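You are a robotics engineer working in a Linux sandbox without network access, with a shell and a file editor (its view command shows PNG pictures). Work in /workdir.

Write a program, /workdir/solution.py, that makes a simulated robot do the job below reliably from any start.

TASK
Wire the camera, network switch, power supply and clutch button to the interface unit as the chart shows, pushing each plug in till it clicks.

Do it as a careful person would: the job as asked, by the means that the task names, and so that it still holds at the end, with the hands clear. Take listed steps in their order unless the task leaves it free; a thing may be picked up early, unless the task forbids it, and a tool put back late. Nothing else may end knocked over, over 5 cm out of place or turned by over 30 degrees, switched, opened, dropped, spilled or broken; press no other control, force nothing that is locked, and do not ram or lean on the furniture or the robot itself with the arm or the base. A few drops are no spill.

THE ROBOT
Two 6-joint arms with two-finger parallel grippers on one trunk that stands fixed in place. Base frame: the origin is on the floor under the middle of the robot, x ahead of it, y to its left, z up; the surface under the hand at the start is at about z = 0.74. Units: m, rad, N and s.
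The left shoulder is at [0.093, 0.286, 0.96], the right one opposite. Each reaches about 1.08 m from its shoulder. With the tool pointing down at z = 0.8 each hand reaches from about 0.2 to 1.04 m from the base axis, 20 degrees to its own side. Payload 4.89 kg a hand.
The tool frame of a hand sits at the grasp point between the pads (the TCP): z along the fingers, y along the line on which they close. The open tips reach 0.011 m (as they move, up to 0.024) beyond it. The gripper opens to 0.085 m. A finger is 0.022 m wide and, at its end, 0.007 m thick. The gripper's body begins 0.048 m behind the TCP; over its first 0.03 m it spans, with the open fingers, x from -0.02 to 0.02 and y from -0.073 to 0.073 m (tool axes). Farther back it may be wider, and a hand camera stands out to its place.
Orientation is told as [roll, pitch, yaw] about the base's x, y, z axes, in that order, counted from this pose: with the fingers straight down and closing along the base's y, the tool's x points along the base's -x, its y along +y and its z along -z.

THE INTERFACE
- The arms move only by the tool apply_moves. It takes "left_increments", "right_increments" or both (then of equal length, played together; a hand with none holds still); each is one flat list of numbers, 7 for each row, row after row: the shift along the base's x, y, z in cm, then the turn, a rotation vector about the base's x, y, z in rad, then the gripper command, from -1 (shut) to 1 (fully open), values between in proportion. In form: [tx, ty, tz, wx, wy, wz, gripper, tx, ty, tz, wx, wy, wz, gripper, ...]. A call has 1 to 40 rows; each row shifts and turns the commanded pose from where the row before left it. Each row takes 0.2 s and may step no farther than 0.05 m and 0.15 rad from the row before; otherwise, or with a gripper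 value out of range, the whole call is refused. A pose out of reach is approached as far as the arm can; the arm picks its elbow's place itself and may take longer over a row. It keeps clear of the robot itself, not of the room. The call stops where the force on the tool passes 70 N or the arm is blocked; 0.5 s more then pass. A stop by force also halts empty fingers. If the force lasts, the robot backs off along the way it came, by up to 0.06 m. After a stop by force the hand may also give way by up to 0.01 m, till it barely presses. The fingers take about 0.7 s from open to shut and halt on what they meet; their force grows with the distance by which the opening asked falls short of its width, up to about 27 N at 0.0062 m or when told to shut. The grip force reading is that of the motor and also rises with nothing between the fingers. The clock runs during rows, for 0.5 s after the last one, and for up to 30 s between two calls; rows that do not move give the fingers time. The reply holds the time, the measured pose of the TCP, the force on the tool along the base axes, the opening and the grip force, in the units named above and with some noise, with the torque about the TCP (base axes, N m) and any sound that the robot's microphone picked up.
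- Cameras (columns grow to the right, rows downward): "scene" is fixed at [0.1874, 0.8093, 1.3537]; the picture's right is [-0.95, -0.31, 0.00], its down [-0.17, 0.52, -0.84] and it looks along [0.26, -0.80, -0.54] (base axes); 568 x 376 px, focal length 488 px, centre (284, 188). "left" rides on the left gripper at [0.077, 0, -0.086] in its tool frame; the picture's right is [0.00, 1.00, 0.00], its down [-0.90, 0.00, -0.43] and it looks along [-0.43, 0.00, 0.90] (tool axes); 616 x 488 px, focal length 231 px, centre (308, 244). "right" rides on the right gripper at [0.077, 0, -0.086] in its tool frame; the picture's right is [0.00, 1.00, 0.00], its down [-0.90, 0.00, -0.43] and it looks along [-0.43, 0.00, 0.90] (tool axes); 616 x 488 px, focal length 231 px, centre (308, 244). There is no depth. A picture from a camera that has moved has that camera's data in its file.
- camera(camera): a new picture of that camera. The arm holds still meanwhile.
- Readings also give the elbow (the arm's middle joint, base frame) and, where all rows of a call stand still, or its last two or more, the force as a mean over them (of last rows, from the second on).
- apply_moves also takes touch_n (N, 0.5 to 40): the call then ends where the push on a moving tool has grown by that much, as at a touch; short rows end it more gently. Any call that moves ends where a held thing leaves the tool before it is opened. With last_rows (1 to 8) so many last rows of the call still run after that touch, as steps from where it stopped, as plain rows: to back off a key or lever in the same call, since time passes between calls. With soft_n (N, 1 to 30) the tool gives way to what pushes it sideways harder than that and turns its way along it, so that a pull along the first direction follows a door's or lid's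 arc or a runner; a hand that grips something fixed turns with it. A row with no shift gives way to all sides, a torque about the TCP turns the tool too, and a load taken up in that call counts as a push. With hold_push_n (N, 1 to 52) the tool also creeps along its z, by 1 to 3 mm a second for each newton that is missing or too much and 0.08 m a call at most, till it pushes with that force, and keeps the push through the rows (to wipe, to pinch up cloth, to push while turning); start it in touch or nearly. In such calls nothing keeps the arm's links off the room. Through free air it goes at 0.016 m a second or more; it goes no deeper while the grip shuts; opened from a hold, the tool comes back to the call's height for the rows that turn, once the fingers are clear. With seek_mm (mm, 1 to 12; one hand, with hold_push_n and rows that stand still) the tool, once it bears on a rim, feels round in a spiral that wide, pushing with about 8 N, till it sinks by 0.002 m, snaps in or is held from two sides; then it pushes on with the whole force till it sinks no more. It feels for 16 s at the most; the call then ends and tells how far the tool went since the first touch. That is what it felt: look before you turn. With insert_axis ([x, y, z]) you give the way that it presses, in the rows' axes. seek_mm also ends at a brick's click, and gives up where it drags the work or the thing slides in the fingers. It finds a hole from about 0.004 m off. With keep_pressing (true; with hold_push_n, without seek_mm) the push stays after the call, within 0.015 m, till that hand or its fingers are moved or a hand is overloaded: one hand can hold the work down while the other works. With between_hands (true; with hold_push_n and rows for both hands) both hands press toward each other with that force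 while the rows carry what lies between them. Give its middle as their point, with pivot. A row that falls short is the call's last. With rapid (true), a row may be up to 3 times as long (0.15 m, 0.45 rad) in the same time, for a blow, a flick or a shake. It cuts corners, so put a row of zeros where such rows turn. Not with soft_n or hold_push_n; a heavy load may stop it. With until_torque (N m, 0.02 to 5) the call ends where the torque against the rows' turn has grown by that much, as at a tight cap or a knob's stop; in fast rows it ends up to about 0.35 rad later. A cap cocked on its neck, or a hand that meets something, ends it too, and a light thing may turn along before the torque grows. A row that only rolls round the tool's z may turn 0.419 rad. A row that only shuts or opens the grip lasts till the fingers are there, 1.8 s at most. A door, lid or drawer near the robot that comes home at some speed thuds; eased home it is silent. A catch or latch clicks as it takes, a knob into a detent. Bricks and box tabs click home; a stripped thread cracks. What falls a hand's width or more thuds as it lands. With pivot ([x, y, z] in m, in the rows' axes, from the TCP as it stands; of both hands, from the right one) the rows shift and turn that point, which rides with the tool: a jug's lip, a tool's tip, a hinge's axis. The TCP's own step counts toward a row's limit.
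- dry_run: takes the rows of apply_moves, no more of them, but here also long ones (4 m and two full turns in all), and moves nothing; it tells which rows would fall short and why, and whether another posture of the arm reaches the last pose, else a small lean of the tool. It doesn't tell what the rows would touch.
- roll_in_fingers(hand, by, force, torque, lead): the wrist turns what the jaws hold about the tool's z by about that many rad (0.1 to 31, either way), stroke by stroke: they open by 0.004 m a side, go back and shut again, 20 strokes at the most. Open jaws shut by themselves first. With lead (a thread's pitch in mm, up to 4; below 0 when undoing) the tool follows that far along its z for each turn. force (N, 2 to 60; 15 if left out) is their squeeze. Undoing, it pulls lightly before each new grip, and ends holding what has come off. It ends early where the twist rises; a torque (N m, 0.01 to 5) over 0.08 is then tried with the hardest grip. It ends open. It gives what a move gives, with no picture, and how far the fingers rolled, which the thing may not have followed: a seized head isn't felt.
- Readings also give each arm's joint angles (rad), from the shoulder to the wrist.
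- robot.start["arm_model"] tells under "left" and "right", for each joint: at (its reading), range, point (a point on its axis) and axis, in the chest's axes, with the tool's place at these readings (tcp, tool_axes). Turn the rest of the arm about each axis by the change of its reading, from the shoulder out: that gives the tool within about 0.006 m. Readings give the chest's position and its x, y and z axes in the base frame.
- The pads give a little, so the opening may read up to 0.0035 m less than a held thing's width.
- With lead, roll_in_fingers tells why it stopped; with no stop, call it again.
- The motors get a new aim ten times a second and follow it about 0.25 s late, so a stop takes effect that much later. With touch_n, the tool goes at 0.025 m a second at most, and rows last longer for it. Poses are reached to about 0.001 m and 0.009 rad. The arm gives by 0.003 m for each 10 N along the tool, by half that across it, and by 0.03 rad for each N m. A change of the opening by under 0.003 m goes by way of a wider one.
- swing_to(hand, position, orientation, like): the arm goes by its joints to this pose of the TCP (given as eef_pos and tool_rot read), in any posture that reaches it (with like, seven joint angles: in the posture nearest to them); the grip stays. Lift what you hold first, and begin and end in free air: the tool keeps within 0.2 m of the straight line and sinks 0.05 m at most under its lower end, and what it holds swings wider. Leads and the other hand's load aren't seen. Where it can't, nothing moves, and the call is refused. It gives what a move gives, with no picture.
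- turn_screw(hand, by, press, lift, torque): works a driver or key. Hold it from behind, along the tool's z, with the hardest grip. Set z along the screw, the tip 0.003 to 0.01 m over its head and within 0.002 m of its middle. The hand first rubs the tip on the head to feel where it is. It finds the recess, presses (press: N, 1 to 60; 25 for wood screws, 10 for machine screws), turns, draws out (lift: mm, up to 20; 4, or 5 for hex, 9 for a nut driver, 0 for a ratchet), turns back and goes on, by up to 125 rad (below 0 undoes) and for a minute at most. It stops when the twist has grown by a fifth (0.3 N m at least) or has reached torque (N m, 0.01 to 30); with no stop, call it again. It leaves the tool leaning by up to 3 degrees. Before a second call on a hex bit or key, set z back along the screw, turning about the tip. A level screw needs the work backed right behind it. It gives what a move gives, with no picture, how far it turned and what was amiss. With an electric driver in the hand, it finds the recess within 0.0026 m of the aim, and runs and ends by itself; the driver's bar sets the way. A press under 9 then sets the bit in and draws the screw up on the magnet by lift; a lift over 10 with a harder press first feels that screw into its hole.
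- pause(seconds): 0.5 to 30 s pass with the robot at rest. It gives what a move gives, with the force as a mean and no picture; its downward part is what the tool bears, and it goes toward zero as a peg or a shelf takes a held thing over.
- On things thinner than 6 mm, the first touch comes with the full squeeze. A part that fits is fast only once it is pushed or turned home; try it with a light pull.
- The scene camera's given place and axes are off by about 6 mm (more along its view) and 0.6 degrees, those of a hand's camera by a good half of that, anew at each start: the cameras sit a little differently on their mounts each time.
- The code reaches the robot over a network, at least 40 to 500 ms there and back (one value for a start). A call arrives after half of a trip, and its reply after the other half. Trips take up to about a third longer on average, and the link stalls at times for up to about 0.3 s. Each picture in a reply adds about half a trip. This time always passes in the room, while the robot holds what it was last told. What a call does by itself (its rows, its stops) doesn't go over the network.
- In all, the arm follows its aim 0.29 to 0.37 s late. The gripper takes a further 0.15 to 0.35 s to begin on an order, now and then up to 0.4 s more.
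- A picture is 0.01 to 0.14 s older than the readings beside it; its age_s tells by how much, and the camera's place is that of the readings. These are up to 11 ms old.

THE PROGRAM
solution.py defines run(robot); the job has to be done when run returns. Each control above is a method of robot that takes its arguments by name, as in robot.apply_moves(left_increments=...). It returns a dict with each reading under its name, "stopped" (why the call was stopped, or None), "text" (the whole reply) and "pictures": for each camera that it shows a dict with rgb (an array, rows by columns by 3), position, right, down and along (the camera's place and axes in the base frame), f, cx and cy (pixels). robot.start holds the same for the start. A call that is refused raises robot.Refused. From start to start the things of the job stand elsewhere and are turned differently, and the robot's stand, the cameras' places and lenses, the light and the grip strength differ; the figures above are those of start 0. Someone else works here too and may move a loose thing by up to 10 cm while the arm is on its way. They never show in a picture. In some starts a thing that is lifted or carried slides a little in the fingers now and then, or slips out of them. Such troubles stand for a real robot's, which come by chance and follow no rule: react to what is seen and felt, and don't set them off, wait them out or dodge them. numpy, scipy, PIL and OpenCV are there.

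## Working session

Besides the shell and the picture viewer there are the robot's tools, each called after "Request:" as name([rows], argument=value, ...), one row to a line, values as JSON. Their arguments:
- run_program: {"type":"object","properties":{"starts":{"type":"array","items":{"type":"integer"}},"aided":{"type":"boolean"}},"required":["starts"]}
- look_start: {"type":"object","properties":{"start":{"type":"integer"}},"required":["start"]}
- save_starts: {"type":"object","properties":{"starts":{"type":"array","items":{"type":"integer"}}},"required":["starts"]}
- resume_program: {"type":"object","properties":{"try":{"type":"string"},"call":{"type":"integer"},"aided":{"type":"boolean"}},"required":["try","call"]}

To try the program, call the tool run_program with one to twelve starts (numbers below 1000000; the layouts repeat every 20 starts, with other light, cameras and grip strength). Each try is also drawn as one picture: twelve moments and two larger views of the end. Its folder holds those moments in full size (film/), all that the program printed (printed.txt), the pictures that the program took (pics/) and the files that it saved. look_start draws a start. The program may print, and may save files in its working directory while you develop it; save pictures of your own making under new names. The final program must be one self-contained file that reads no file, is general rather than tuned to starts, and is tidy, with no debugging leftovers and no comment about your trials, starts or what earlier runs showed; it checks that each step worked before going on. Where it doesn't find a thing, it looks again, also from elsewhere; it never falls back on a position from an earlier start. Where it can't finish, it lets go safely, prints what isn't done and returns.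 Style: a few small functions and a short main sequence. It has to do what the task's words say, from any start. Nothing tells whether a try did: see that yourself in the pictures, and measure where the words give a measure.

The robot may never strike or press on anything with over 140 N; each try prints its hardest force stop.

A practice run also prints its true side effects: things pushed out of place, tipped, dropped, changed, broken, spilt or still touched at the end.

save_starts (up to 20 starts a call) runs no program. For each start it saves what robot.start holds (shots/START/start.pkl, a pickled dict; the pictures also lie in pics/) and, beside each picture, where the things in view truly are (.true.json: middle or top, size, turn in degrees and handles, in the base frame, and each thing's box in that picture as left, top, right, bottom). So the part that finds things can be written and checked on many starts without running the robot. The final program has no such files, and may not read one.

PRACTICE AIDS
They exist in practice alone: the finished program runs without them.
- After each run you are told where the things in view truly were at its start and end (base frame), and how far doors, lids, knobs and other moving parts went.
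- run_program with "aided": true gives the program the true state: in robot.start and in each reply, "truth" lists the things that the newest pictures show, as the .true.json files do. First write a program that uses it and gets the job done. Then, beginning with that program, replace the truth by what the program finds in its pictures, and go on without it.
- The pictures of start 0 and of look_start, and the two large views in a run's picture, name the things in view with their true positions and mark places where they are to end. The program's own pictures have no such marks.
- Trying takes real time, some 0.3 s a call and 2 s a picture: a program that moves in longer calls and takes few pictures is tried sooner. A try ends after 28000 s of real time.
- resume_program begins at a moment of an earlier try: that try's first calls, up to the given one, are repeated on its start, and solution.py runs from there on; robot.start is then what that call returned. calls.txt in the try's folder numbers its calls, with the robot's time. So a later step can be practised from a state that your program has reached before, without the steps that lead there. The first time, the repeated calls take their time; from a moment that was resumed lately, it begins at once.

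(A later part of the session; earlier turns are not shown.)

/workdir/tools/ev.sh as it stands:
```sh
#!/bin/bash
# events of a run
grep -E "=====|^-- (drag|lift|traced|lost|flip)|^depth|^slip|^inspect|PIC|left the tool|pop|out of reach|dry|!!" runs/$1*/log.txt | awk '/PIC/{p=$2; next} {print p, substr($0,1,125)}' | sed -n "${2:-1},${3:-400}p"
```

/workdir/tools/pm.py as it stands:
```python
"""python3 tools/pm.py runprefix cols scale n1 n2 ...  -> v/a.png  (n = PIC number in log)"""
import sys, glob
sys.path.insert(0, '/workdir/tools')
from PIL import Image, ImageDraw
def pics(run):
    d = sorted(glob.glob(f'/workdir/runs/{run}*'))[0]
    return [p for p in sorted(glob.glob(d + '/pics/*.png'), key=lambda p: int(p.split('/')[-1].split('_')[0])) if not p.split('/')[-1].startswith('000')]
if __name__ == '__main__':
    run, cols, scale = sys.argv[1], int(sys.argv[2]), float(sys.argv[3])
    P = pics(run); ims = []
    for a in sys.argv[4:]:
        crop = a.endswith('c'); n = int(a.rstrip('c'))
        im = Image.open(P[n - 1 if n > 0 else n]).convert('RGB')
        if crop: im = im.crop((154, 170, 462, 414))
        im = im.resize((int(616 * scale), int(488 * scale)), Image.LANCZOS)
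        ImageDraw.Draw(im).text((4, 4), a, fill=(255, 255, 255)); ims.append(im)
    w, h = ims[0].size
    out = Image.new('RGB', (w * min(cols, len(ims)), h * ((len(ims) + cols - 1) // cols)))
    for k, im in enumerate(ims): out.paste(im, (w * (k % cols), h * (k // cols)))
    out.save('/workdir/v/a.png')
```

```bash
cd /workdir && for s in 2 7 5; do echo; echo == $s; tools/ev.sh 015_start$s | grep -v slip | sed 's/array//; s/  */ /g' | cut -c1-100 | awk '{ if ($3=="dry") {d++} else { if (d) print "   (dry x" d ")"; d=0; print } }'; done; python3 tools/pm.py 015_start12 2 0.8 8 9 17 18
```

```text
== 2
PIC21 ===== ('yellow', 'unit') BLOCKED
PIC21 -- drag right [ 0.5543 -0.2526 0.743 ] [0.9945 0.35 0. ] 0
PIC23 ===== ('yellow', 'unit') BLOCKED
PIC23 -- drag right [ 0.5192 -0.2495 0.743 ] [0.9011 0. 0. ] 0
PIC25 ===== ('yellow', 'unit') ('right', ([1.4183, 0.1 , 0. ]))
PIC27 depth [0.0128 0.0002 0.0001] {'snap'}
PIC29 ===== ('yellow', 'device') ('right', ([0.532, 0.1 , 0. ]))
PIC30 #119 t239/373 r n16 [0.5195, -0.136, 0.901] [0.002, -0.103, 0.534] F [-0.3, 0.2, 0.0] op 0.0 s
PIC32 ===== ('yellow', 'device') ('right', ([0.3694, 0.1 , 0. ]))
PIC34 depth [0.0132 0.0004 0.0009] {'snap'}
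PIC36 ===== ('blue', 'unit') BLOCKED
PIC36 -- drag right [ 0.4543 -0.195 0.743 ] [-1.1761 0. 0. ] 0
PIC38 ===== ('blue', 'unit') ('right', ([2.1794, 0.1 , 0. ]))
PIC40 depth [0.0092 0.0006 0.0002] {'snap'}
PIC42 ===== ('blue', 'device') ('right', ([1.1816, 0.3 , 0. ]))
PIC44 depth [0.0113 0.0001 0.0053] {'snap'}
PIC47 -- traced 31 35.41666666666667 [0.4909 0.1237 0.743 ]
PIC49 -- traced 52 35.41666666666667 [0.4623 0.1673 0.743 ]
PIC49 -- lifts 0.00250000000000003 0.05582323876680048 [-0.3018 0. 0. ] [-0.1998 0. 0. ]
PIC49 -- lifts 0.00250000000000003 0.05582323876680048 [2.8398 0. 0. ] [2.9418 0. 0. ]
PIC49 -- lifts 0.00250000000000003 0.05582323876680048 [-0.3018 0.35 0. ] [-0.1998 0.35 0. ]
PIC49 -- lifts 0.00250000000000003 0.05582323876680048 [2.8398 0.35 0. ] [2.9418 0.35 0. ]
PIC49 -- drag left [0.456 0.2169 0.743 ] [-0.3018 0. 0. ] 4
PIC52 ===== ('red', 'unit') ('right', ([-1.5626, 0.1 , 0. ]))
PIC54 depth [0.0102 0.0003 0.0001] {'snap'}
PIC56 ===== ('red', 'device') ('right', ([-1.1492, 0.1 , 0. ]))
PIC58 depth [ 0.0101 0.0011 -0.0006] {'snap'}
PIC61 -- traced 62 45.833333333333336 [0.5681 0.1497 0.743 ]
PIC61 -- lifts 0.05499999999999999 0.044673343246904536 [1.1522 0.35 0. ] [1.3552 0.35 0. ]
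PIC61 -- lifts 0.061 0.04737270003065937 [1.1522 0.35 0. ] [1.3552 0.35 0. ]
PIC61 -- lifts 0.04899999999999999 0.04082547177889993 [1.1022 0.35 0. ] [1.3052 0.35 0. ]
PIC61 -- lifts 0.04299999999999998 0.037253477797329335 [1.0022 0.35 0. ] [1.2052 0.35 0. ]
   (dry x2)
PIC61 -- drag left [0.5527 0.1799 0.743 ] [1.1022 0.35 0. ] 4
PIC64 ===== ('green', 'unit') ('right', ([-1.8944, 0.1 , 0. ]))
   (dry x6)
PIC68 ===== ('green', 'unit') ('left', ([-2.7306, 0.1 , 0. ]))
PIC70 depth [0.0096 0.0002 0.0034] set()
PIC72 ===== ('green', 'unit') BLOCKED
PIC72 -- drag right [ 0.4874 -0.14 0.743 ] [-0.7628 0. 0. ] 0
PIC74 ===== ('green', 'unit') BLOCKED
   (dry x8)
PIC75 ===== ('green', 'device') BLOCKED
PIC75 -- drag right [ 0.4625 -0.0954 0.743 ] [0.4434 0. 0. ] 0

== 7
PIC21 ===== ('yellow', 'unit') ('left', ([1.0804, 0.1 , 0. ]))
PIC23 depth [ 0.0162 0.0004 -0.0038] {'snap'}
PIC25 ===== ('yellow', 'device') ('left', ([-1.451, 0.1 , 0. ]))
PIC27 depth [ 0.0167 0.0003 -0.0032] {'snap'}
PIC29 ===== ('blue', 'unit') ('right', ([1.9096, 0.1 , 0. ]))
PIC31 depth [0.0095 0.0004 0.0011] {'snap'}
PIC33 ===== ('blue', 'device') ('left', ([1.8091, 0.3 , 0. ]))
PIC35 depth [0.0095 0.0002 0.003 ] {'snap'}
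PIC38 -- traced 52 35.41666666666667 [0.2525 0.3186 0.743 ]
PIC38 -- lifts 0.00250000000000003 0.10815455897938928 [0.0025 0. 0. ] [-0.2192 0. 0. ]
PIC38 -- lifts 0.00250000000000003 0.10815455897938928 [-3.1391 0. 0. ] [-3.3608 0. 0. ]
PIC38 -- lifts 0.00250000000000003 0.10815455897938928 [0.0025 0.35 0. ] [-0.2192 0.35 0. ]
PIC38 -- lifts 0.00250000000000003 0.10815455897938928 [-3.1391 0.35 0. ] [-3.3608 0.35 0. ]
   (dry x8)
PIC40 -- traced 52 35.41666666666667 [0.2615 0.3239 0.743 ]
PIC40 -- lifts 0.00949999999999998 0.10623330017801831 [0.0967 0. 0. ] [-0.2443 0. 0. ]
PIC40 -- lifts 0.00949999999999998 0.10623330017801831 [-3.0449 0. 0. ] [-3.3859 0. 0. ]
PIC40 -- lifts 0.00949999999999998 0.10623330017801831 [0.0967 0.35 0. ] [-0.2443 0.35 0. ]
PIC40 -- lifts 0.00949999999999998 0.10623330017801831 [-3.0449 0.35 0. ] [-3.3859 0.35 0. ]
   (dry x8)
PIC41 ===== ('red', 'unit') BLOCKED
PIC41 -- drag left [0.3003 0.2078 0.743 ] [-1.3898 0. 0. ] 0
PIC44 -- traced 52 35.41666666666667 [0.2225 0.3341 0.743 ]
PIC44 -- lifts 0.05050000000000002 0.11605664409045151 [-0.4486 0. 0. ] [-1.2351 0. 0. ]
PIC44 -- lifts 0.05050000000000002 0.11605664409045151 [2.693 0. 0. ] [1.9065 0. 0. ]
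PIC44 -- lifts 0.05050000000000002 0.11605664409045151 [-0.4486 0.35 0. ] [-1.2351 0.35 0. ]
PIC44 -- lifts 0.05050000000000002 0.11605664409045151 [2.693 0.35 0. ] [1.9065 0.35 0. ]
   (dry x8)
PIC46 -- traced 52 35.41666666666667 [0.2185 0.3273 0.743 ]
PIC46 -- lifts 0.05149999999999999 0.11819613883576789 [-0.4321 0. 0. ] [-0.776 0. 0. ]
PIC46 -- lifts 0.05149999999999999 0.11819613883576789 [2.7095 0. 0. ] [2.3656 0. 0. ]
PIC46 -- lifts 0.05149999999999999 0.11819613883576789 [-0.4321 0.35 0. ] [-0.776 0.35 0. ]
PIC46 -- lifts 0.05149999999999999 0.11819613883576789 [2.7095 0.35 0. ] [2.3656 0.35 0. ]
   (dry x8)
PIC47 ===== ('red', 'unit') ('left', ([-1.2441, 0.1 , 0. ]))
PIC49 depth [0.0106 0.0004 0.0003] {'snap'}
PIC64 -- traced 62 45.833333333333336 [0.4577 0.3923 0.743 ]
PIC64 -- lifts 0.04899999999999999 0.04564825798696027 [1.5222 0. 0. ] [1.4804 0. 0. ]
PIC64 -- lifts 0.04899999999999999 0.04564825798696027 [-1.6194 0. 0. ] [-1.6612 0. 0. ]
PIC64 -- lifts 0.04899999999999999 0.04564825798696027 [-1.6194 0.35 0. ] [-1.6612 0.35 0. ]
PIC64 -- lifts 0.04299999999999998 0.04100026482094138 [1.4722 0. 0. ] [1.4304 0. 0. ]
PIC64 -- drag left [0.4258 0.4071 0.743 ] [1.5222 0. 0. ] 4
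PIC67 ===== ('green', 'unit') BLOCKED
PIC67 -- drag left [0.3345 0.2406 0.743 ] [-1.5372 0. 0. ] 0
PIC69 ===== ('green', 'unit') BLOCKED
   (dry x3)
PIC69 -- drag left [0.2853 0.2703 0.743 ] [1.8555 0.35 0. ] 0
PIC71 ===== ('green', 'unit') BLOCKED
PIC71 -- drag left [0.3337 0.1782 0.743 ] [1.5369 0. 0. ] 0
PIC73 ===== ('green', 'unit') ('left', ([-1.7167, 0.1 , 0. ]))
PIC75 depth [0.0137 0.0006 0.0004] {'snap'}

== 5
PIC21 ===== ('yellow', 'unit') BLOCKED
PIC21 -- drag right [ 0.5532 -0.0666 0.743 ] [-1.2026 0.35 0. ] 0
PIC23 ===== ('yellow', 'unit') ('right', ([2.0673, 0.1 , 0. ]))
PIC25 depth [ 0.0124 0.0002 -0.0002] {'snap'}
PIC27 ===== ('yellow', 'device') ('left', ([1.8283, 0.1 , 0. ]))
PIC29 depth [ 0.0115 -0.0002 0. ] {'snap'}
PIC31 ===== ('blue', 'unit') ('left', ([1.3641, 0.1 , 0. ]))
PIC33 depth [ 0.0082 -0.0001 0.0006] {'snap'}
PIC35 ===== ('blue', 'device') ('left', ([1.2172, 0.3 , 0. ]))
PIC37 depth [ 0.0095 0.0001 -0.0003] {'snap'}
PIC39 ===== ('red', 'unit') ('left', ([-1.5031, 0.1 , 0. ]))
PIC41 depth [ 0.0106 -0.0006 0.0024] {'snap'}
PIC60 -- traced 16 45.833333333333336 [0.5201 0.3357 0.743 ]
PIC62 -- traced 62 45.833333333333336 [0.3986 0.4589 0.743 ]
PIC62 -- lifts 0.0010000000000000009 0.161096341727412 [0.6117 0. 0. ] [0.0147 0. 0. ]
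PIC62 -- lifts 0.0010000000000000009 0.161096341727412 [-2.5299 0. 0. ] [-3.1269 0. 0. ]
PIC62 -- lifts 0.0010000000000000009 0.161096341727412 [0.6117 0.35 0. ] [0.0147 0.35 0. ]
PIC62 -- lifts 0.0010000000000000009 0.161096341727412 [-2.5299 0.35 0. ] [-3.1269 0.35 0. ]
PIC62 -- drag left [0.3756 0.5039 0.743 ] [0.6117 0. 0. ] 4
PIC65 ===== ('green', 'unit') ('left', ([-1.539, 0.1 , 0. ]))
PIC67 depth [ 0.0091 -0.0007 0.0017] set()
PIC69 ===== ('green', 'unit') ('left', ([-1.5628, 0.1 , 0. ]))
PIC71 depth [0.0075 0. 0.0028] set()
PIC73 ===== ('green', 'unit') ('left', ([-1.5639, 0.1 , 0. ]))
PIC75 depth [0.0084 0.0003 0.0028] set()
PIC77 ===== ('green', 'unit') ('left', ([-1.5823, 0.1 , 0. ]))
PIC79 depth [ 0.0086 -0.0001 0.0033] set()
```

View /workdir/v/a.png

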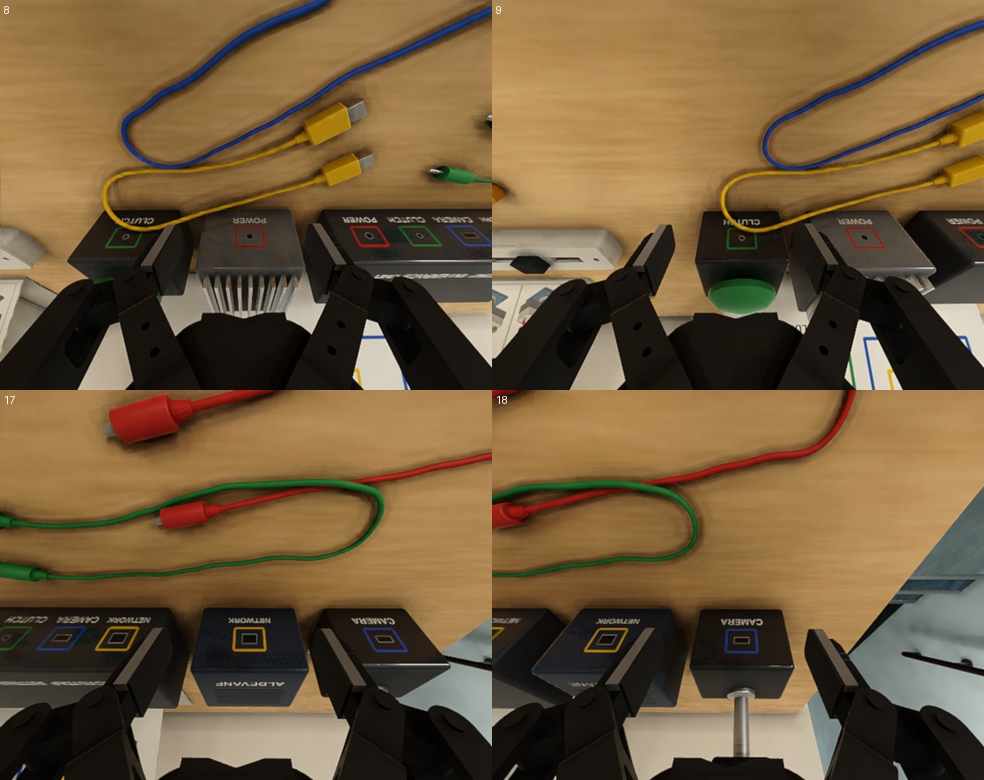

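```bash
cd /workdir && ls && wc -l src/*.py && cat build.sh && cat src/a_head.py src/b_sockets.py
```

```text
build.sh
exp
pics
runs
shots
solution.py
src
src_v012
start0
tools
v
  119 src/a_head.py
  105 src/b_sockets.py
  166 src/c_plugs.py
  129 src/d_hand.py
  369 src/e_job.py
   50 src/z_debug.py
  938 total
#!/bin/bash
cd /workdir; cat src/[a-e]_*.py src/z_debug.py $1 > solution.py; python3 -c "import ast;ast.parse(open('solution.py').read())"
"""Wire the camera, switch, power supply and clutch button to the interface unit."""
from functools import cached_property
from itertools import islice, product

import cv2
import numpy as np
from scipy import ndimage
from scipy.optimize import least_squares
from scipy.spatial import cKDTree
from scipy.spatial.transform import Rotation

X, Y, Z = np.eye(3)
TOOL_DOWN = np.diag([-1.0, 1.0, -1.0])
TABLE_Z = 0.74
SOCKET_Z = TABLE_Z + 0.04
FRAME_HALF = (0.014, 0.0115)      # a socket's coloured frame, to the middle of its line
UNIT_PITCH = 0.052                # between the sockets of the interface unit
UNIT_ORDER = ("red", "green", "blue", "yellow")     # its sockets, toward +y
DEVICE = {"yellow": "network switch", "blue": "camera", "red": "power supply", "green": "clutch button"}
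BODY, RELIEF, THICK = 0.030, 0.010, 0.014           # a plug: lengths of body and strain relief, height
WIDTH = {"blue": 0.018, "yellow": 0.018, "red": 0.014, "green": 0.014}     # 0.014 wide is round
PIN = {"blue": 0.009, "yellow": 0.013, "red": 0.010, "green": 0.014}       # length of the metal end
LENGTH = {"blue": 0.64, "yellow": 0.515, "red": 0.515, "green": 0.64}      # of the whole lead
WOOD = np.array([190.0, 145.0, 85.0])               # pictures are balanced to give the table this colour
FINGER_TIP, FINGER_HALF, FINGER_THICK = 0.0235, 0.0115, 0.007     # reach beyond the TCP, half width, thickness
PAD_BACK = 0.018                  # the pads' middle goes this far behind the front of a plug's body
TRAVEL_Z = TABLE_Z + 0.16         # the fingers pass over leads and plugs at this height of the TCP
OTHER = {"left": "right", "right": "left"}


def unit(v):
    return v / np.linalg.norm(v)


def wrap(angle):
    return (angle + np.pi) % (2 * np.pi) - np.pi


def heading(yaw):
    return np.stack([np.cos(yaw), np.sin(yaw), np.zeros_like(yaw)], -1)


def turn(rotvec):
    return Rotation.from_rotvec(rotvec).as_matrix()


def tool_axes(yaw=0.0, lean=0.0, roll=0.0):
    """The fingers point down, lean ahead by `lean`, and the hand faces the heading `yaw`."""
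    return turn(yaw * Z) @ turn(roll * X) @ turn(-lean * Y) @ TOOL_DOWN


class View:
    """A picture with its camera; `mount` corrects the camera's place and turn, in its own axes."""

    def __init__(self, picture, mount):
        self.picture = picture
        self.rgb = np.asarray(picture["rgb"], np.float32)
        self.f, self.centre = picture["f"], np.array([picture["cx"], picture["cy"]]) - 0.5
        self.remount(mount)

    def remount(self, mount):
        axes = np.stack([self.picture[k] for k in ("right", "down", "along")], 1)
        self.place = np.asarray(self.picture["position"]) + axes @ mount[:3]
        self.axes = axes @ turn(mount[3:])
        return self

    def project(self, points):
        q = (points - self.place) @ self.axes
        return self.centre + self.f * q[..., :2] / np.maximum(q[..., 2:], 1e-4)

    def rays(self, pixels):
        q = (pixels - self.centre) / self.f
        return q @ self.axes[:, :2].T + self.axes[:, 2]

    def sample(self, image, points):
        """The image's values at a two-dimensional array of points in space."""
        uv = self.project(points).astype(np.float32)
        return cv2.remap(image, uv[..., 0], uv[..., 1], cv2.INTER_LINEAR)

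    @cached_property
    def balanced(self):
        r, g, b = self.rgb.reshape(-1, 3).T
        wood = self.rgb.reshape(-1, 3)[(r > 60) & (r > 1.1 * g) & (g > 1.2 * b) & (g > 0.65 * r) & (b > 0.3 * r)]
        return self.rgb * (WOOD / np.median(wood, 0) if len(wood) > 500 else np.ones(3)).astype(np.float32)

    @cached_property
    def masks(self):
        """For each lead, and for bare metal: how surely each pixel shows it, from 0 to 1."""
        r, g, b = np.moveaxis(cv2.GaussianBlur(self.balanced, (0, 0), 0.6), -1, 0)
        scores = {
            "blue": ((b - np.maximum(r, g)) / (b + 20) - 0.04) / 0.16,
            "green": np.minimum(((g - r) / (g + 20) + 0.12) / 0.16, ((g - b) / (g + 20) - 0.12) / 0.12),
            "red": ((r - np.maximum(g, b)) / (r + 20) - 0.38) / 0.14,
            "yellow": np.minimum(((g - b) / (g + 20) - 0.51) / 0.14, (g / (r + 1) - 0.57) / 0.1),
            "metal": np.minimum((np.minimum(g, b) / (np.maximum(r, b) + 1) - 0.6) / 0.15, (g - 50) / 30)}
        return {name: np.clip(score, 0, 1) for name, score in scores.items()}

    def others(self, colour):
        """The mask of all leads but this one."""
        return np.max([self.masks[c] for c in DEVICE if c != colour], 0)

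    def not_table(self):
        return np.maximum(np.max(list(self.masks.values()), 0), self.balanced.max(-1) < 35)

    def coverage(self, colour):
        """The share of each pixel that the lead covers, judged against what lies on both sides of its edge."""
        weights = {"blue": (0, -0.59, 1), "green": (-0.76, 1, 0), "red": (0.76, -1, 0), "yellow": (0, 0.59, -1)}
        level = self.balanced @ np.float32(weights[colour])
        mask = self.masks[colour] > 0.5
        inner, outer = ndimage.binary_erosion(mask), ~ndimage.binary_dilation(mask, iterations=2)
        (high, near), (low, _) = ((cv2.blur(level * part, (9, 9)) / (share + 1e-6), share > 0.01)
                                  for part in (inner, outer) for share in [cv2.blur(np.float32(part), (9, 9))])
        edge = np.clip((level - low) / np.maximum(high - low, 10), 0, 1)
        return np.where(inner | outer | ~near, mask, edge)


def grid(origin, row_axis, rows, column_axis, columns):
    return origin + rows[:, None, None] * row_axis + columns[None, :, None] * column_axis


# ---------------------------------------------------------------- sockets

def frame_colour(rgb, colour):
    """How strongly each pixel has the colour of a socket's frame."""
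    r, g, b = np.moveaxis(rgb, -1, 0)
    if colour == "red":
        return r - np.maximum(g, b) - np.maximum(g - b, 0)
    if colour == "green":
        return g - np.maximum(r, b)
    return b - np.maximum(r, g) if colour == "blue" else np.minimum(r, g) - b


def frame_scores(view, colour, xs, ys):
    """For a socket at each x and y (1 mm apart): the contrast of the weakest side of its frame."""
    image = frame_colour(view.rgb, colour)
    scores = []
    for x in xs:
        face = view.sample(image, grid(x * X + SOCKET_Z * Z, Z, np.arange(-22, 23) * 0.001, Y, ys))
        sides = []
        for axis, size, half in ((0, (21, 3), 11), (1, (3, 17), 14)):
            line = cv2.blur(face, size)
            ridge = line - np.maximum(np.roll(line, 4, axis), np.roll(line, -4, axis))
            ridge = ndimage.maximum_filter1d(ridge, 3, axis)
            sides += [np.roll(ridge, half, axis), np.roll(ridge, -half, axis)]
        scores.append(np.min(sides, 0)[18:27].max(0))
    return np.array(scores)


def find_unit(view):
    """Rough places of the four sockets of the interface unit, or None."""
    xs, ys = np.arange(0.38, 0.85, 0.004), view.place[1] + np.arange(-400, 400) * 0.001
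    scores = [np.roll(ndimage.maximum_filter1d(frame_scores(view, colour, xs, ys), 5, 1),
                      -round(k * UNIT_PITCH * 1000), 1) for k, colour in enumerate(UNIT_ORDER)]
    scores = np.sqrt(np.clip(scores, 0, 25))
    i, j = np.unravel_index(scores.sum(0).argmax(), scores.shape[1:])
    if np.sort(scores[:, i, j])[1] < 1.7:
        return None
    return {(colour, "unit"): np.array([xs[i], ys[j] + k * UNIT_PITCH, SOCKET_Z])
            for k, colour in enumerate(UNIT_ORDER)}


def find_device(view, colour, unit_socket):
    """Rough place of the other socket of this colour, in line with the unit's, or None."""
    xs, ys = unit_socket[0] + np.arange(-0.024, 0.025, 0.004), view.place[1] + np.arange(-250, 250) * 0.001
    scores = frame_scores(view, colour, xs, ys) * (abs(ys - unit_socket[1]) > 0.08)
    i, j = np.unravel_index(ndimage.uniform_filter(scores, 3).argmax(), scores.shape)
    return np.array([xs[i], ys[j], SOCKET_Z]) if scores[i, j] > 4 else None


def line_middle(profile, steps, near, reach):
    """Where a bright line crosses the profile within `reach` of `near`, or None."""
    wide = abs(steps - near) < reach + 0.003
    profile, steps = profile[wide], steps[wide]
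    peak = np.where(abs(steps - near) < reach, profile, -np.inf).argmax()
    close = abs(steps - steps[peak]) < 0.0035
    floor = max(profile[close][0], profile[close][-1])
    if profile[peak] - floor < 5:
        return None
    weight = np.maximum(profile - floor - 0.3 * (profile[peak] - floor), 0) * close
    return weight @ steps / weight.sum()


def frame_pixel(view, colour, place):
    """The pixel of the middle of the frame near `place`, or None unless all four sides show."""
    to_camera = view.place - place
    if -to_camera[0] < 0.4 * np.linalg.norm(to_camera) or np.linalg.norm(to_camera) > 0.33:
        return None
    image, steps = frame_colour(view.rgb, colour), np.arange(-120, 121) * 0.0002
    for reach in (0.006, 0.002):
        face = view.sample(image, grid(place, Z, steps, Y, steps))
        profiles = face[abs(steps) < 0.007].mean(0), face[:, abs(steps) < 0.009].mean(1)
        for profile, half, axis in zip(profiles, FRAME_HALF, (Y, Z)):
            low, high = (line_middle(profile, steps, s * half, reach) for s in (-1, 1))
            if low is None or high is None or abs(high - low - 2 * half) > 0.0018:
                return None
            place = place + axis * (low + high) / 2
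    return view.project(place)


def adjust(views, sockets, mounts):
    """Fit the sockets' places and both cameras' mounts to all sightings; gives the sightings' counts."""
    seen = [(side, view, key, frame_pixel(view.remount(mounts[side]), key[0], place))
            for side, view in views for key, place in sockets.items()]
    seen = [s for s in seen if s[3] is not None]
    first = np.array(list(sockets.values()))

    def unpack(v):
        return dict(zip(mounts, v[:12].reshape(2, 6))), dict(zip(sockets, first + v[12:].reshape(-1, 3)))

    def misfit(v):
        mount, place = unpack(v)
        for side, view in views:
            view.remount(mount[side])
        pixels = [(view.project(place[key]) - pixel) / 0.25 for _, view, key, pixel in seen]
        heights = np.array([p[2] for p in place.values()])
        return np.concatenate(pixels + [v[:12] / np.tile([0.004] * 3 + [0.008] * 3, 2), v[12:] / 0.03,
                                        (heights - heights.mean()) / 0.0003])

    fit = least_squares(misfit, np.zeros(12 + first.size), loss="soft_l1", x_scale=0.001)
    for old, new in zip((mounts, sockets), unpack(fit.x)):
        old.update(new)
    errors = np.linalg.norm(fit.fun[:2 * len(seen)].reshape(-1, 2), axis=1)
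    return [(side, key, error) for (side, _, key, _), error in zip(seen, errors)]
```

```bash
cd /workdir && cat src/c_plugs.py src/d_hand.py
```

```text
# ---------------------------------------------------------------- plugs

class Plug:
    """A plug's pose: the middle of its body's front face, and its axes (ahead, left, up) as columns."""

    def __init__(self, colour, front, axes, match=0.0):
        self.colour, self.front, self.axes, self.match = colour, front, axes, match
        self.ahead = axes[:, 0]
        self.middle = front - self.ahead * BODY / 2
        self.tip = front + self.ahead * PIN[colour]
        self.yaw = np.arctan2(self.ahead[1], self.ahead[0])

    def shifted(self, change):
        """The plug moved along its own axes by change[:3] and turned about its middle by change[3:6]."""
        axes = self.axes @ turn(change[3:6])
        return Plug(self.colour, self.middle + self.axes @ change[:3] + axes[:, 0] * BODY / 2, axes)

    def carried(self, old, new):
        """The plug after a hand that holds it went from the pose `old` to `new`."""
        rotation = new[1] @ old[1].T
        return Plug(self.colour, new[0] + rotation @ (self.front - old[0]), rotation @ self.axes)

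    def parts(self):
        """Corner points of the body, the strain relief, the metal end and the space of the cable."""
        ring = np.exp(2j * np.pi * np.arange(16) / 16)
        round_plug = WIDTH[self.colour] == THICK
        box = np.array([a * y + 1j * b * z for a in (-1, 1) for b in (-1, 1) for y, z in ((9, 6), (8, 7))]) / 1000
        body = ring * THICK / 2 if round_plug else box
        pin = ring * 0.003 if round_plug else box * 0.65
        shapes = (((0, body), (-BODY, body)),
                  ((-BODY, ring * 0.004), (-BODY - RELIEF, ring * 0.0027)),
                  ((0, pin), (PIN[self.colour], pin)),
                  ((-BODY - RELIEF, ring * 0.004), (-BODY - 0.03, ring * 0.012)))
        return [self.front + np.concatenate([np.stack([x + 0 * c.real, c.real, c.imag], 1) for x, c in shape])
                @ self.axes.T for shape in shapes]


def depth_inside(corners, pixels):
    """How many pixels deep each pixel lies in the convex hull of the corners; below 0 outside it."""
    hull = corners[cv2.convexHull(np.float32(corners), returnPoints=False).ravel()]
    edges = np.roll(hull, -1, 0) - hull
    normals = edges[:, ::-1] * [-1, 1] / (np.linalg.norm(edges, axis=1, keepdims=True) + 1e-9)
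    return (pixels @ normals.T - (hull * normals).sum(1)).min(1)


def outline_pixels(view, plug, cover, margin):
    """The pixels on and round the plug that nothing else may hide, and how much of each has its colour."""
    body, relief, pin, cable = (view.project(part) for part in plug.parts())
    both = np.concatenate([body, relief])
    low = np.clip(both.min(0) - margin, 0, cover.shape[::-1]).astype(int)
    high = np.clip(both.max(0) + margin + 1, 0, cover.shape[::-1]).astype(int)
    pixels = np.mgrid[low[0]:high[0], low[1]:high[1]].reshape(2, -1).T
    depth = np.maximum(depth_inside(body, pixels), depth_inside(relief, pixels))
    hidden = ndimage.binary_dilation(view.others(plug.colour) > 0.5, iterations=2)[pixels[:, 1], pixels[:, 0]]
    hidden |= (depth_inside(cable, pixels) > 0) & (depth < 1)
    if (view.place - plug.front) @ plug.ahead > 0:
        hidden |= depth_inside(pin, pixels) > -1
    pixels = pixels[(depth > -margin) & ~hidden]
    return pixels.astype(float), cover[pixels[:, 1], pixels[:, 0]]


def fit_plug(views, plug, spread):
    """Move the plug till its outline fits the views; `spread` is how far each of its six ways may be off."""
    covers = [view.coverage(plug.colour) for view in views]
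    change = np.zeros(6)

    def drawn(v, softness):
        body, relief = plug.shifted(v).parts()[:2]
        depth = [np.maximum(depth_inside(view.project(body), pixels), depth_inside(view.project(relief), pixels))
                 for view, (pixels, _) in zip(views, samples)]
        return 0.5 + 0.5 * np.tanh(np.concatenate(depth) / softness)

    for margin, softness in ((8, 2.0), (4, 0.9)):
        samples = [outline_pixels(view, plug.shifted(change), cover, margin) for view, cover in zip(views, covers)]
        seen = np.concatenate([values for _, values in samples])
        if seen.sum() < 30:
            return plug.shifted(change)
        change = least_squares(lambda v: np.concatenate([0.6 * (drawn(v, softness) - seen), v / spread]),
                               change, x_scale=spread, max_nfev=15, ftol=1e-3).x
    fitted, model = plug.shifted(change), drawn(change, softness)
    fitted.match = np.minimum(model, seen).sum() / np.maximum(model, seen).sum()
    return fitted


LYING = np.array([0.005, 0.005, 0.0002, 0.02, 0.01, 0.3])


def plug_templates(colour):
    """Seen from above at 1 mm a pixel, pointing down the rows: weights for the lead's colour and for metal."""
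    along, across = np.mgrid[-36:37, -36:37]
    across, half = abs(across), WIDTH[colour] * 500
    zones = (((abs(along) <= 14) & (across < half), 1.0),
             ((along < -16) & (along > -30) & (across < 3), 0.25),
             ((abs(along) <= 14) & (across > half + 3) & (across < half + 8), -0.5),
             ((along < -20) & (along > -28) & (across > 6) & (across < 11), -0.15),
             ((along > 19) & (along < 28) & (across < half), -0.35))
    pin = (along > 16) & (along < 15 + PIN[colour] * 1000) & (across < half - 3)
    return np.float32(sum(zone * weight / zone.sum() for zone, weight in zones)), np.float32(0.25 * pin / pin.sum())


def find_plugs(view, colour, face_x, centre, radius):
    """The plugs of this colour that lie on the table in front of the devices, within `radius` of `centre`."""
    xs = np.arange(max(centre[0] - radius, face_x - 0.4), min(centre[0] + radius, face_x + 0.03), 0.001)
    ys = centre[1] + np.arange(-radius, radius, 0.001)
    table = grid((TABLE_Z + THICK / 2) * Z, X, xs, Y, ys)
    own, metal = view.sample(view.masks[colour], table), view.sample(view.masks["metal"], table)
    own += 0.4 * view.sample(view.others(colour), table) * ndimage.maximum_filter(own, 9)
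    own[xs > face_x] = 0
    templates, scores = plug_templates(colour), []
    for degrees in range(0, 360, 10):
        kernels = (cv2.warpAffine(t, cv2.getRotationMatrix2D((36, 36), degrees, 1), t.shape) for t in templates)
        scores.append(sum(cv2.filter2D(image, -1, kernel, borderType=cv2.BORDER_CONSTANT)
                          for image, kernel in zip((own, metal), kernels)))
    best, angle, plugs = np.max(scores, 0), np.argmax(scores, 0), []
    for _ in range(4):
        i, j = np.unravel_index(best.argmax(), best.shape)
        if best[i, j] < 0.75:
            break
        axes = turn(np.radians(10 * angle[i, j]) * Z)
        plugs.append(fit_plug([view], Plug(colour, table[i, j] + axes[:, 0] * BODY / 2, axes), LYING))
        offset = (table - table[i, j]) @ axes
        best[(abs(offset[..., 0] + 0.005) < 0.033) & (abs(offset[..., 1]) < 0.012)] = 0
    for plug in plugs:
        plug.view = view
    return [plug for plug in plugs if plug.match > 0.6]


def trace_cable(view, plug, length):
    """Points 6 mm apart along a lying plug's cable, each with the heading that leads back to the plug."""
    image = view.masks[plug.colour] + 0.5 * view.others(plug.colour)
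    point, yaw = plug.front - plug.ahead * (BODY + 0.015), plug.yaw
    point[2] = TABLE_Z + 0.003
    bends, reach, cable = np.linspace(-0.4, 0.4, 17), np.arange(2, 16)[:, None] * 0.001, []
    for _ in range(int(length / 0.006)):
        cable.append((point, yaw))
        scores = view.sample(image, point - heading(yaw + bends)[:, None] * reach).mean(1) - 0.2 * abs(bends)
        if scores.max() < 0.3:
            break
        yaw = yaw + bends[scores.argmax()]
        point = point - 0.006 * heading(yaw)
    return cable


class Clutter:
    """What lies on the table below a camera: points of other leads, and of all that isn't seen to be bare table."""

    def __init__(self, view, colour):
        steps = np.arange(-0.3, 0.3, 0.0015)
        table = grid(np.array([*view.place[:2], TABLE_Z + 0.005]), X, steps, Y, steps)
        self.foreign = table[view.sample(view.others(colour), table) > 0.5]
        self.things = table[view.sample(1 - view.not_table(), table) < 0.5]

    def hinders(self, grip, held_width, ahead):
        """Whether a finger would land on something, or another lead crosses up to `ahead` of the pads' middle."""
        outer, count = grip.width / 2 + FINGER_THICK + 0.0015, 0
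        for points, front, inner in ((self.foreign, ahead, 0), (self.things, FINGER_HALF, held_width / 2 + 0.004)):
            along, across, _ = ((points - grip.pad) @ turn(grip.angles[0] * Z)).T
            beside = (abs(along) < FINGER_HALF + 0.002) & (abs(across) < outer)
            before = (along > 0) & (along < front) & (abs(across) < held_width / 2)
            count += ((beside | before) & (abs(across) >= inner)).sum()
        return count > 3

    def room(self, point):
        """How far the nearest other lead is from this point."""
        return np.linalg.norm(self.foreign - point, axis=1).min(initial=1)


# ---------------------------------------------------------------- hands

class Hand:
    """One arm. Its poses are asked for as a place and the angles (yaw, lean, roll) of `tool_axes`."""

    def __init__(self, robot, side):
        self.robot, self.side = robot, side
        self.mount, self.angles, self.heard, self.parked = np.zeros(6), np.zeros(3), set(), False
        self.read(robot.start)
        self.width = self.opening
        self.take_pose_as_aim()

    def read(self, reply):
        self.place = np.array(reply[self.side + "_eef_pos"])
        self.axes = Rotation.from_euler("xyz", reply[self.side + "_tool_rot"]).as_matrix() @ TOOL_DOWN
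        self.pose = self.place, self.axes
        self.opening = reply[self.side + "_opening"]
        self.heard |= {word for word in ("snap", "pop") if word in str(reply.get("heard"))}

    def take_pose_as_aim(self):
        yaw, roll, pitch = Rotation.from_matrix(self.axes @ TOOL_DOWN).as_euler("ZXY")
        self.aim, self.angles = self.pose, np.array([self.angles[0] + wrap(yaw - self.angles[0]), -pitch, roll])

    def rows(self, path, step, step_turn):
        """The rows that take the commanded pose through the path's places and angles."""
        (place, axes), angles, rows = self.aim, self.angles, []
        for goal, goal_angles in path:
            start, swing = place, np.subtract(goal_angles, angles)
            count = int(max(np.linalg.norm(goal - start) / step, abs(swing).sum() / step_turn)) + 1
            for share in np.arange(1, count + 1) / count:
                next_place, next_axes = start + share * (goal - start), tool_axes(*(angles + share * swing))
                rows.append([*(next_place - place) * 100, *Rotation.from_matrix(next_axes @ axes.T).as_rotvec()])
                place, axes = next_place, next_axes
            angles = angles + swing
        return rows

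    def arguments(self, rows):
        grip = min(self.width / 0.0425 - 1, 1)
        return {self.side + "_increments": [float(value) for row in rows for value in (*row, grip)]}

    def reaches(self, *path):
        return "fall short" not in self.robot.dry_run(**self.arguments(self.rows(path, 0.3, 0.7)))["text"]

    def follow(self, path, step=0.04, rest=0, **options):
        """Go through the poses and rest for some rows; tells whether the hand got to the end unstopped."""
        rows, self.parked = self.rows(path, step, min(0.11, 5 * step)) + [[0] * 6] * rest, False
        for first in range(0, len(rows), 40):
            reply = self.robot.apply_moves(**self.arguments(rows[first:first + 40]), **options)
            self.read(reply)
            if reply["stopped"] or "out of reach" in reply["text"] or "hold_push_n" in options:
                self.take_pose_as_aim()
                return False
        self.angles = np.array(path[-1][1], float)
        self.aim = path[-1][0], tool_axes(*self.angles)
        return True

    def move(self, place=None, angles=None, width=None, **options):
        self.width = self.width if width is None else width
        return self.follow([(self.aim[0] if place is None else place, self.angles if angles is None else angles)],
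                           **options)

    def settle(self, place, angles, tolerance):
        """Go to the pose, then take out what the joints' friction leaves of the error."""
        for tries_left in range(6, -1, -1):
            if not self.move(place, angles, step=0.015):
                return False
            error = place - self.place
            twist = Rotation.from_matrix(tool_axes(*angles) @ self.axes.T).as_rotvec()
            twist *= np.linalg.norm(twist) > 0.012
            if not tries_left or (np.linalg.norm(error) < tolerance and not twist.any()):
                return np.linalg.norm(error) < 0.004
            self.aim = place - 0.75 * error, turn(-twist) @ self.aim[1]

    def look(self):
        return View(self.robot.camera(camera=self.side)["pictures"][self.side], self.mount)

    def look_from(self, place, angles, width=None):
        self.move(place, angles, width, rest=2)
        return self.look()

    def let_go(self, width):
        """Open a little and draw the fingers back along themselves."""
        self.move(width=width, rest=1)
        self.move(self.place - 0.05 * self.axes[:, 2], step=0.015)
        self.rise()

    def rise(self):
        if self.place[2] < TRAVEL_Z - 0.01:
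            self.move(np.array([self.place[0] - 0.01, self.place[1], TRAVEL_Z]))

    def park(self):
        if not self.parked:
            self.rise()
            self.move(np.array([0.42, 0.6 if self.side == "left" else -0.6, 1.05]), (0, 0, 0))
            self.parked = True


class Grip:
    """A way to take hold at `pad`, a point on a plug's axis; the fingertips go `depth` below that point."""

    def __init__(self, pad, angles, width, depth=0.0065):
        self.pad, self.angles, self.width = pad, np.array(angles, float), width
        axes = tool_axes(*angles)
        lowest = abs(axes[2]) @ [FINGER_HALF, width / 2 + FINGER_THICK, FINGER_TIP]
        self.place = pad + axes[:, 2] * (lowest - depth) / axes[2, 2]
        self.pose = self.place, self.angles
        self.above = np.array([*self.place[:2], TRAVEL_Z]), self.angles

    def hand_points(self):
        """Points on the fingers, their linkage, the gripper's body and its camera."""
        back, half = np.arange(0, 0.2, 0.006), self.width / 2
        half_x = np.interp(back, [0.037, 0.055, 0.085, 0.09], [FINGER_HALF, 0.02, 0.02, 0.045])
        half_y = np.interp(back, [0.035, 0.047, 0.088], [half + FINGER_THICK, half + 0.032, 0.066])
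        points = [np.stack([a * half_x, b * half_y, FINGER_TIP - back], 1)
                  for a in (-1, 0, 1) for b in np.linspace(-1, 1, 7)]
        points.append([(x, y, -0.072) for x in (0.06, 0.1) for y in (-0.025, 0, 0.025)])
        return self.place + np.concatenate(points) @ tool_axes(*self.angles).T

    def take(self, hand):
        """Lower the open fingers and shut them; fails if they land on something."""
        if not hand.settle(self.place + 0.022 * Z, self.angles, 0.0012):
            return False
        hand.move(self.place, step=0.004, touch_n=4)
        if hand.place[2] - self.place[2] > 0.0045:
            return False
        hand.move(width=0, rest=1)
        return True
```

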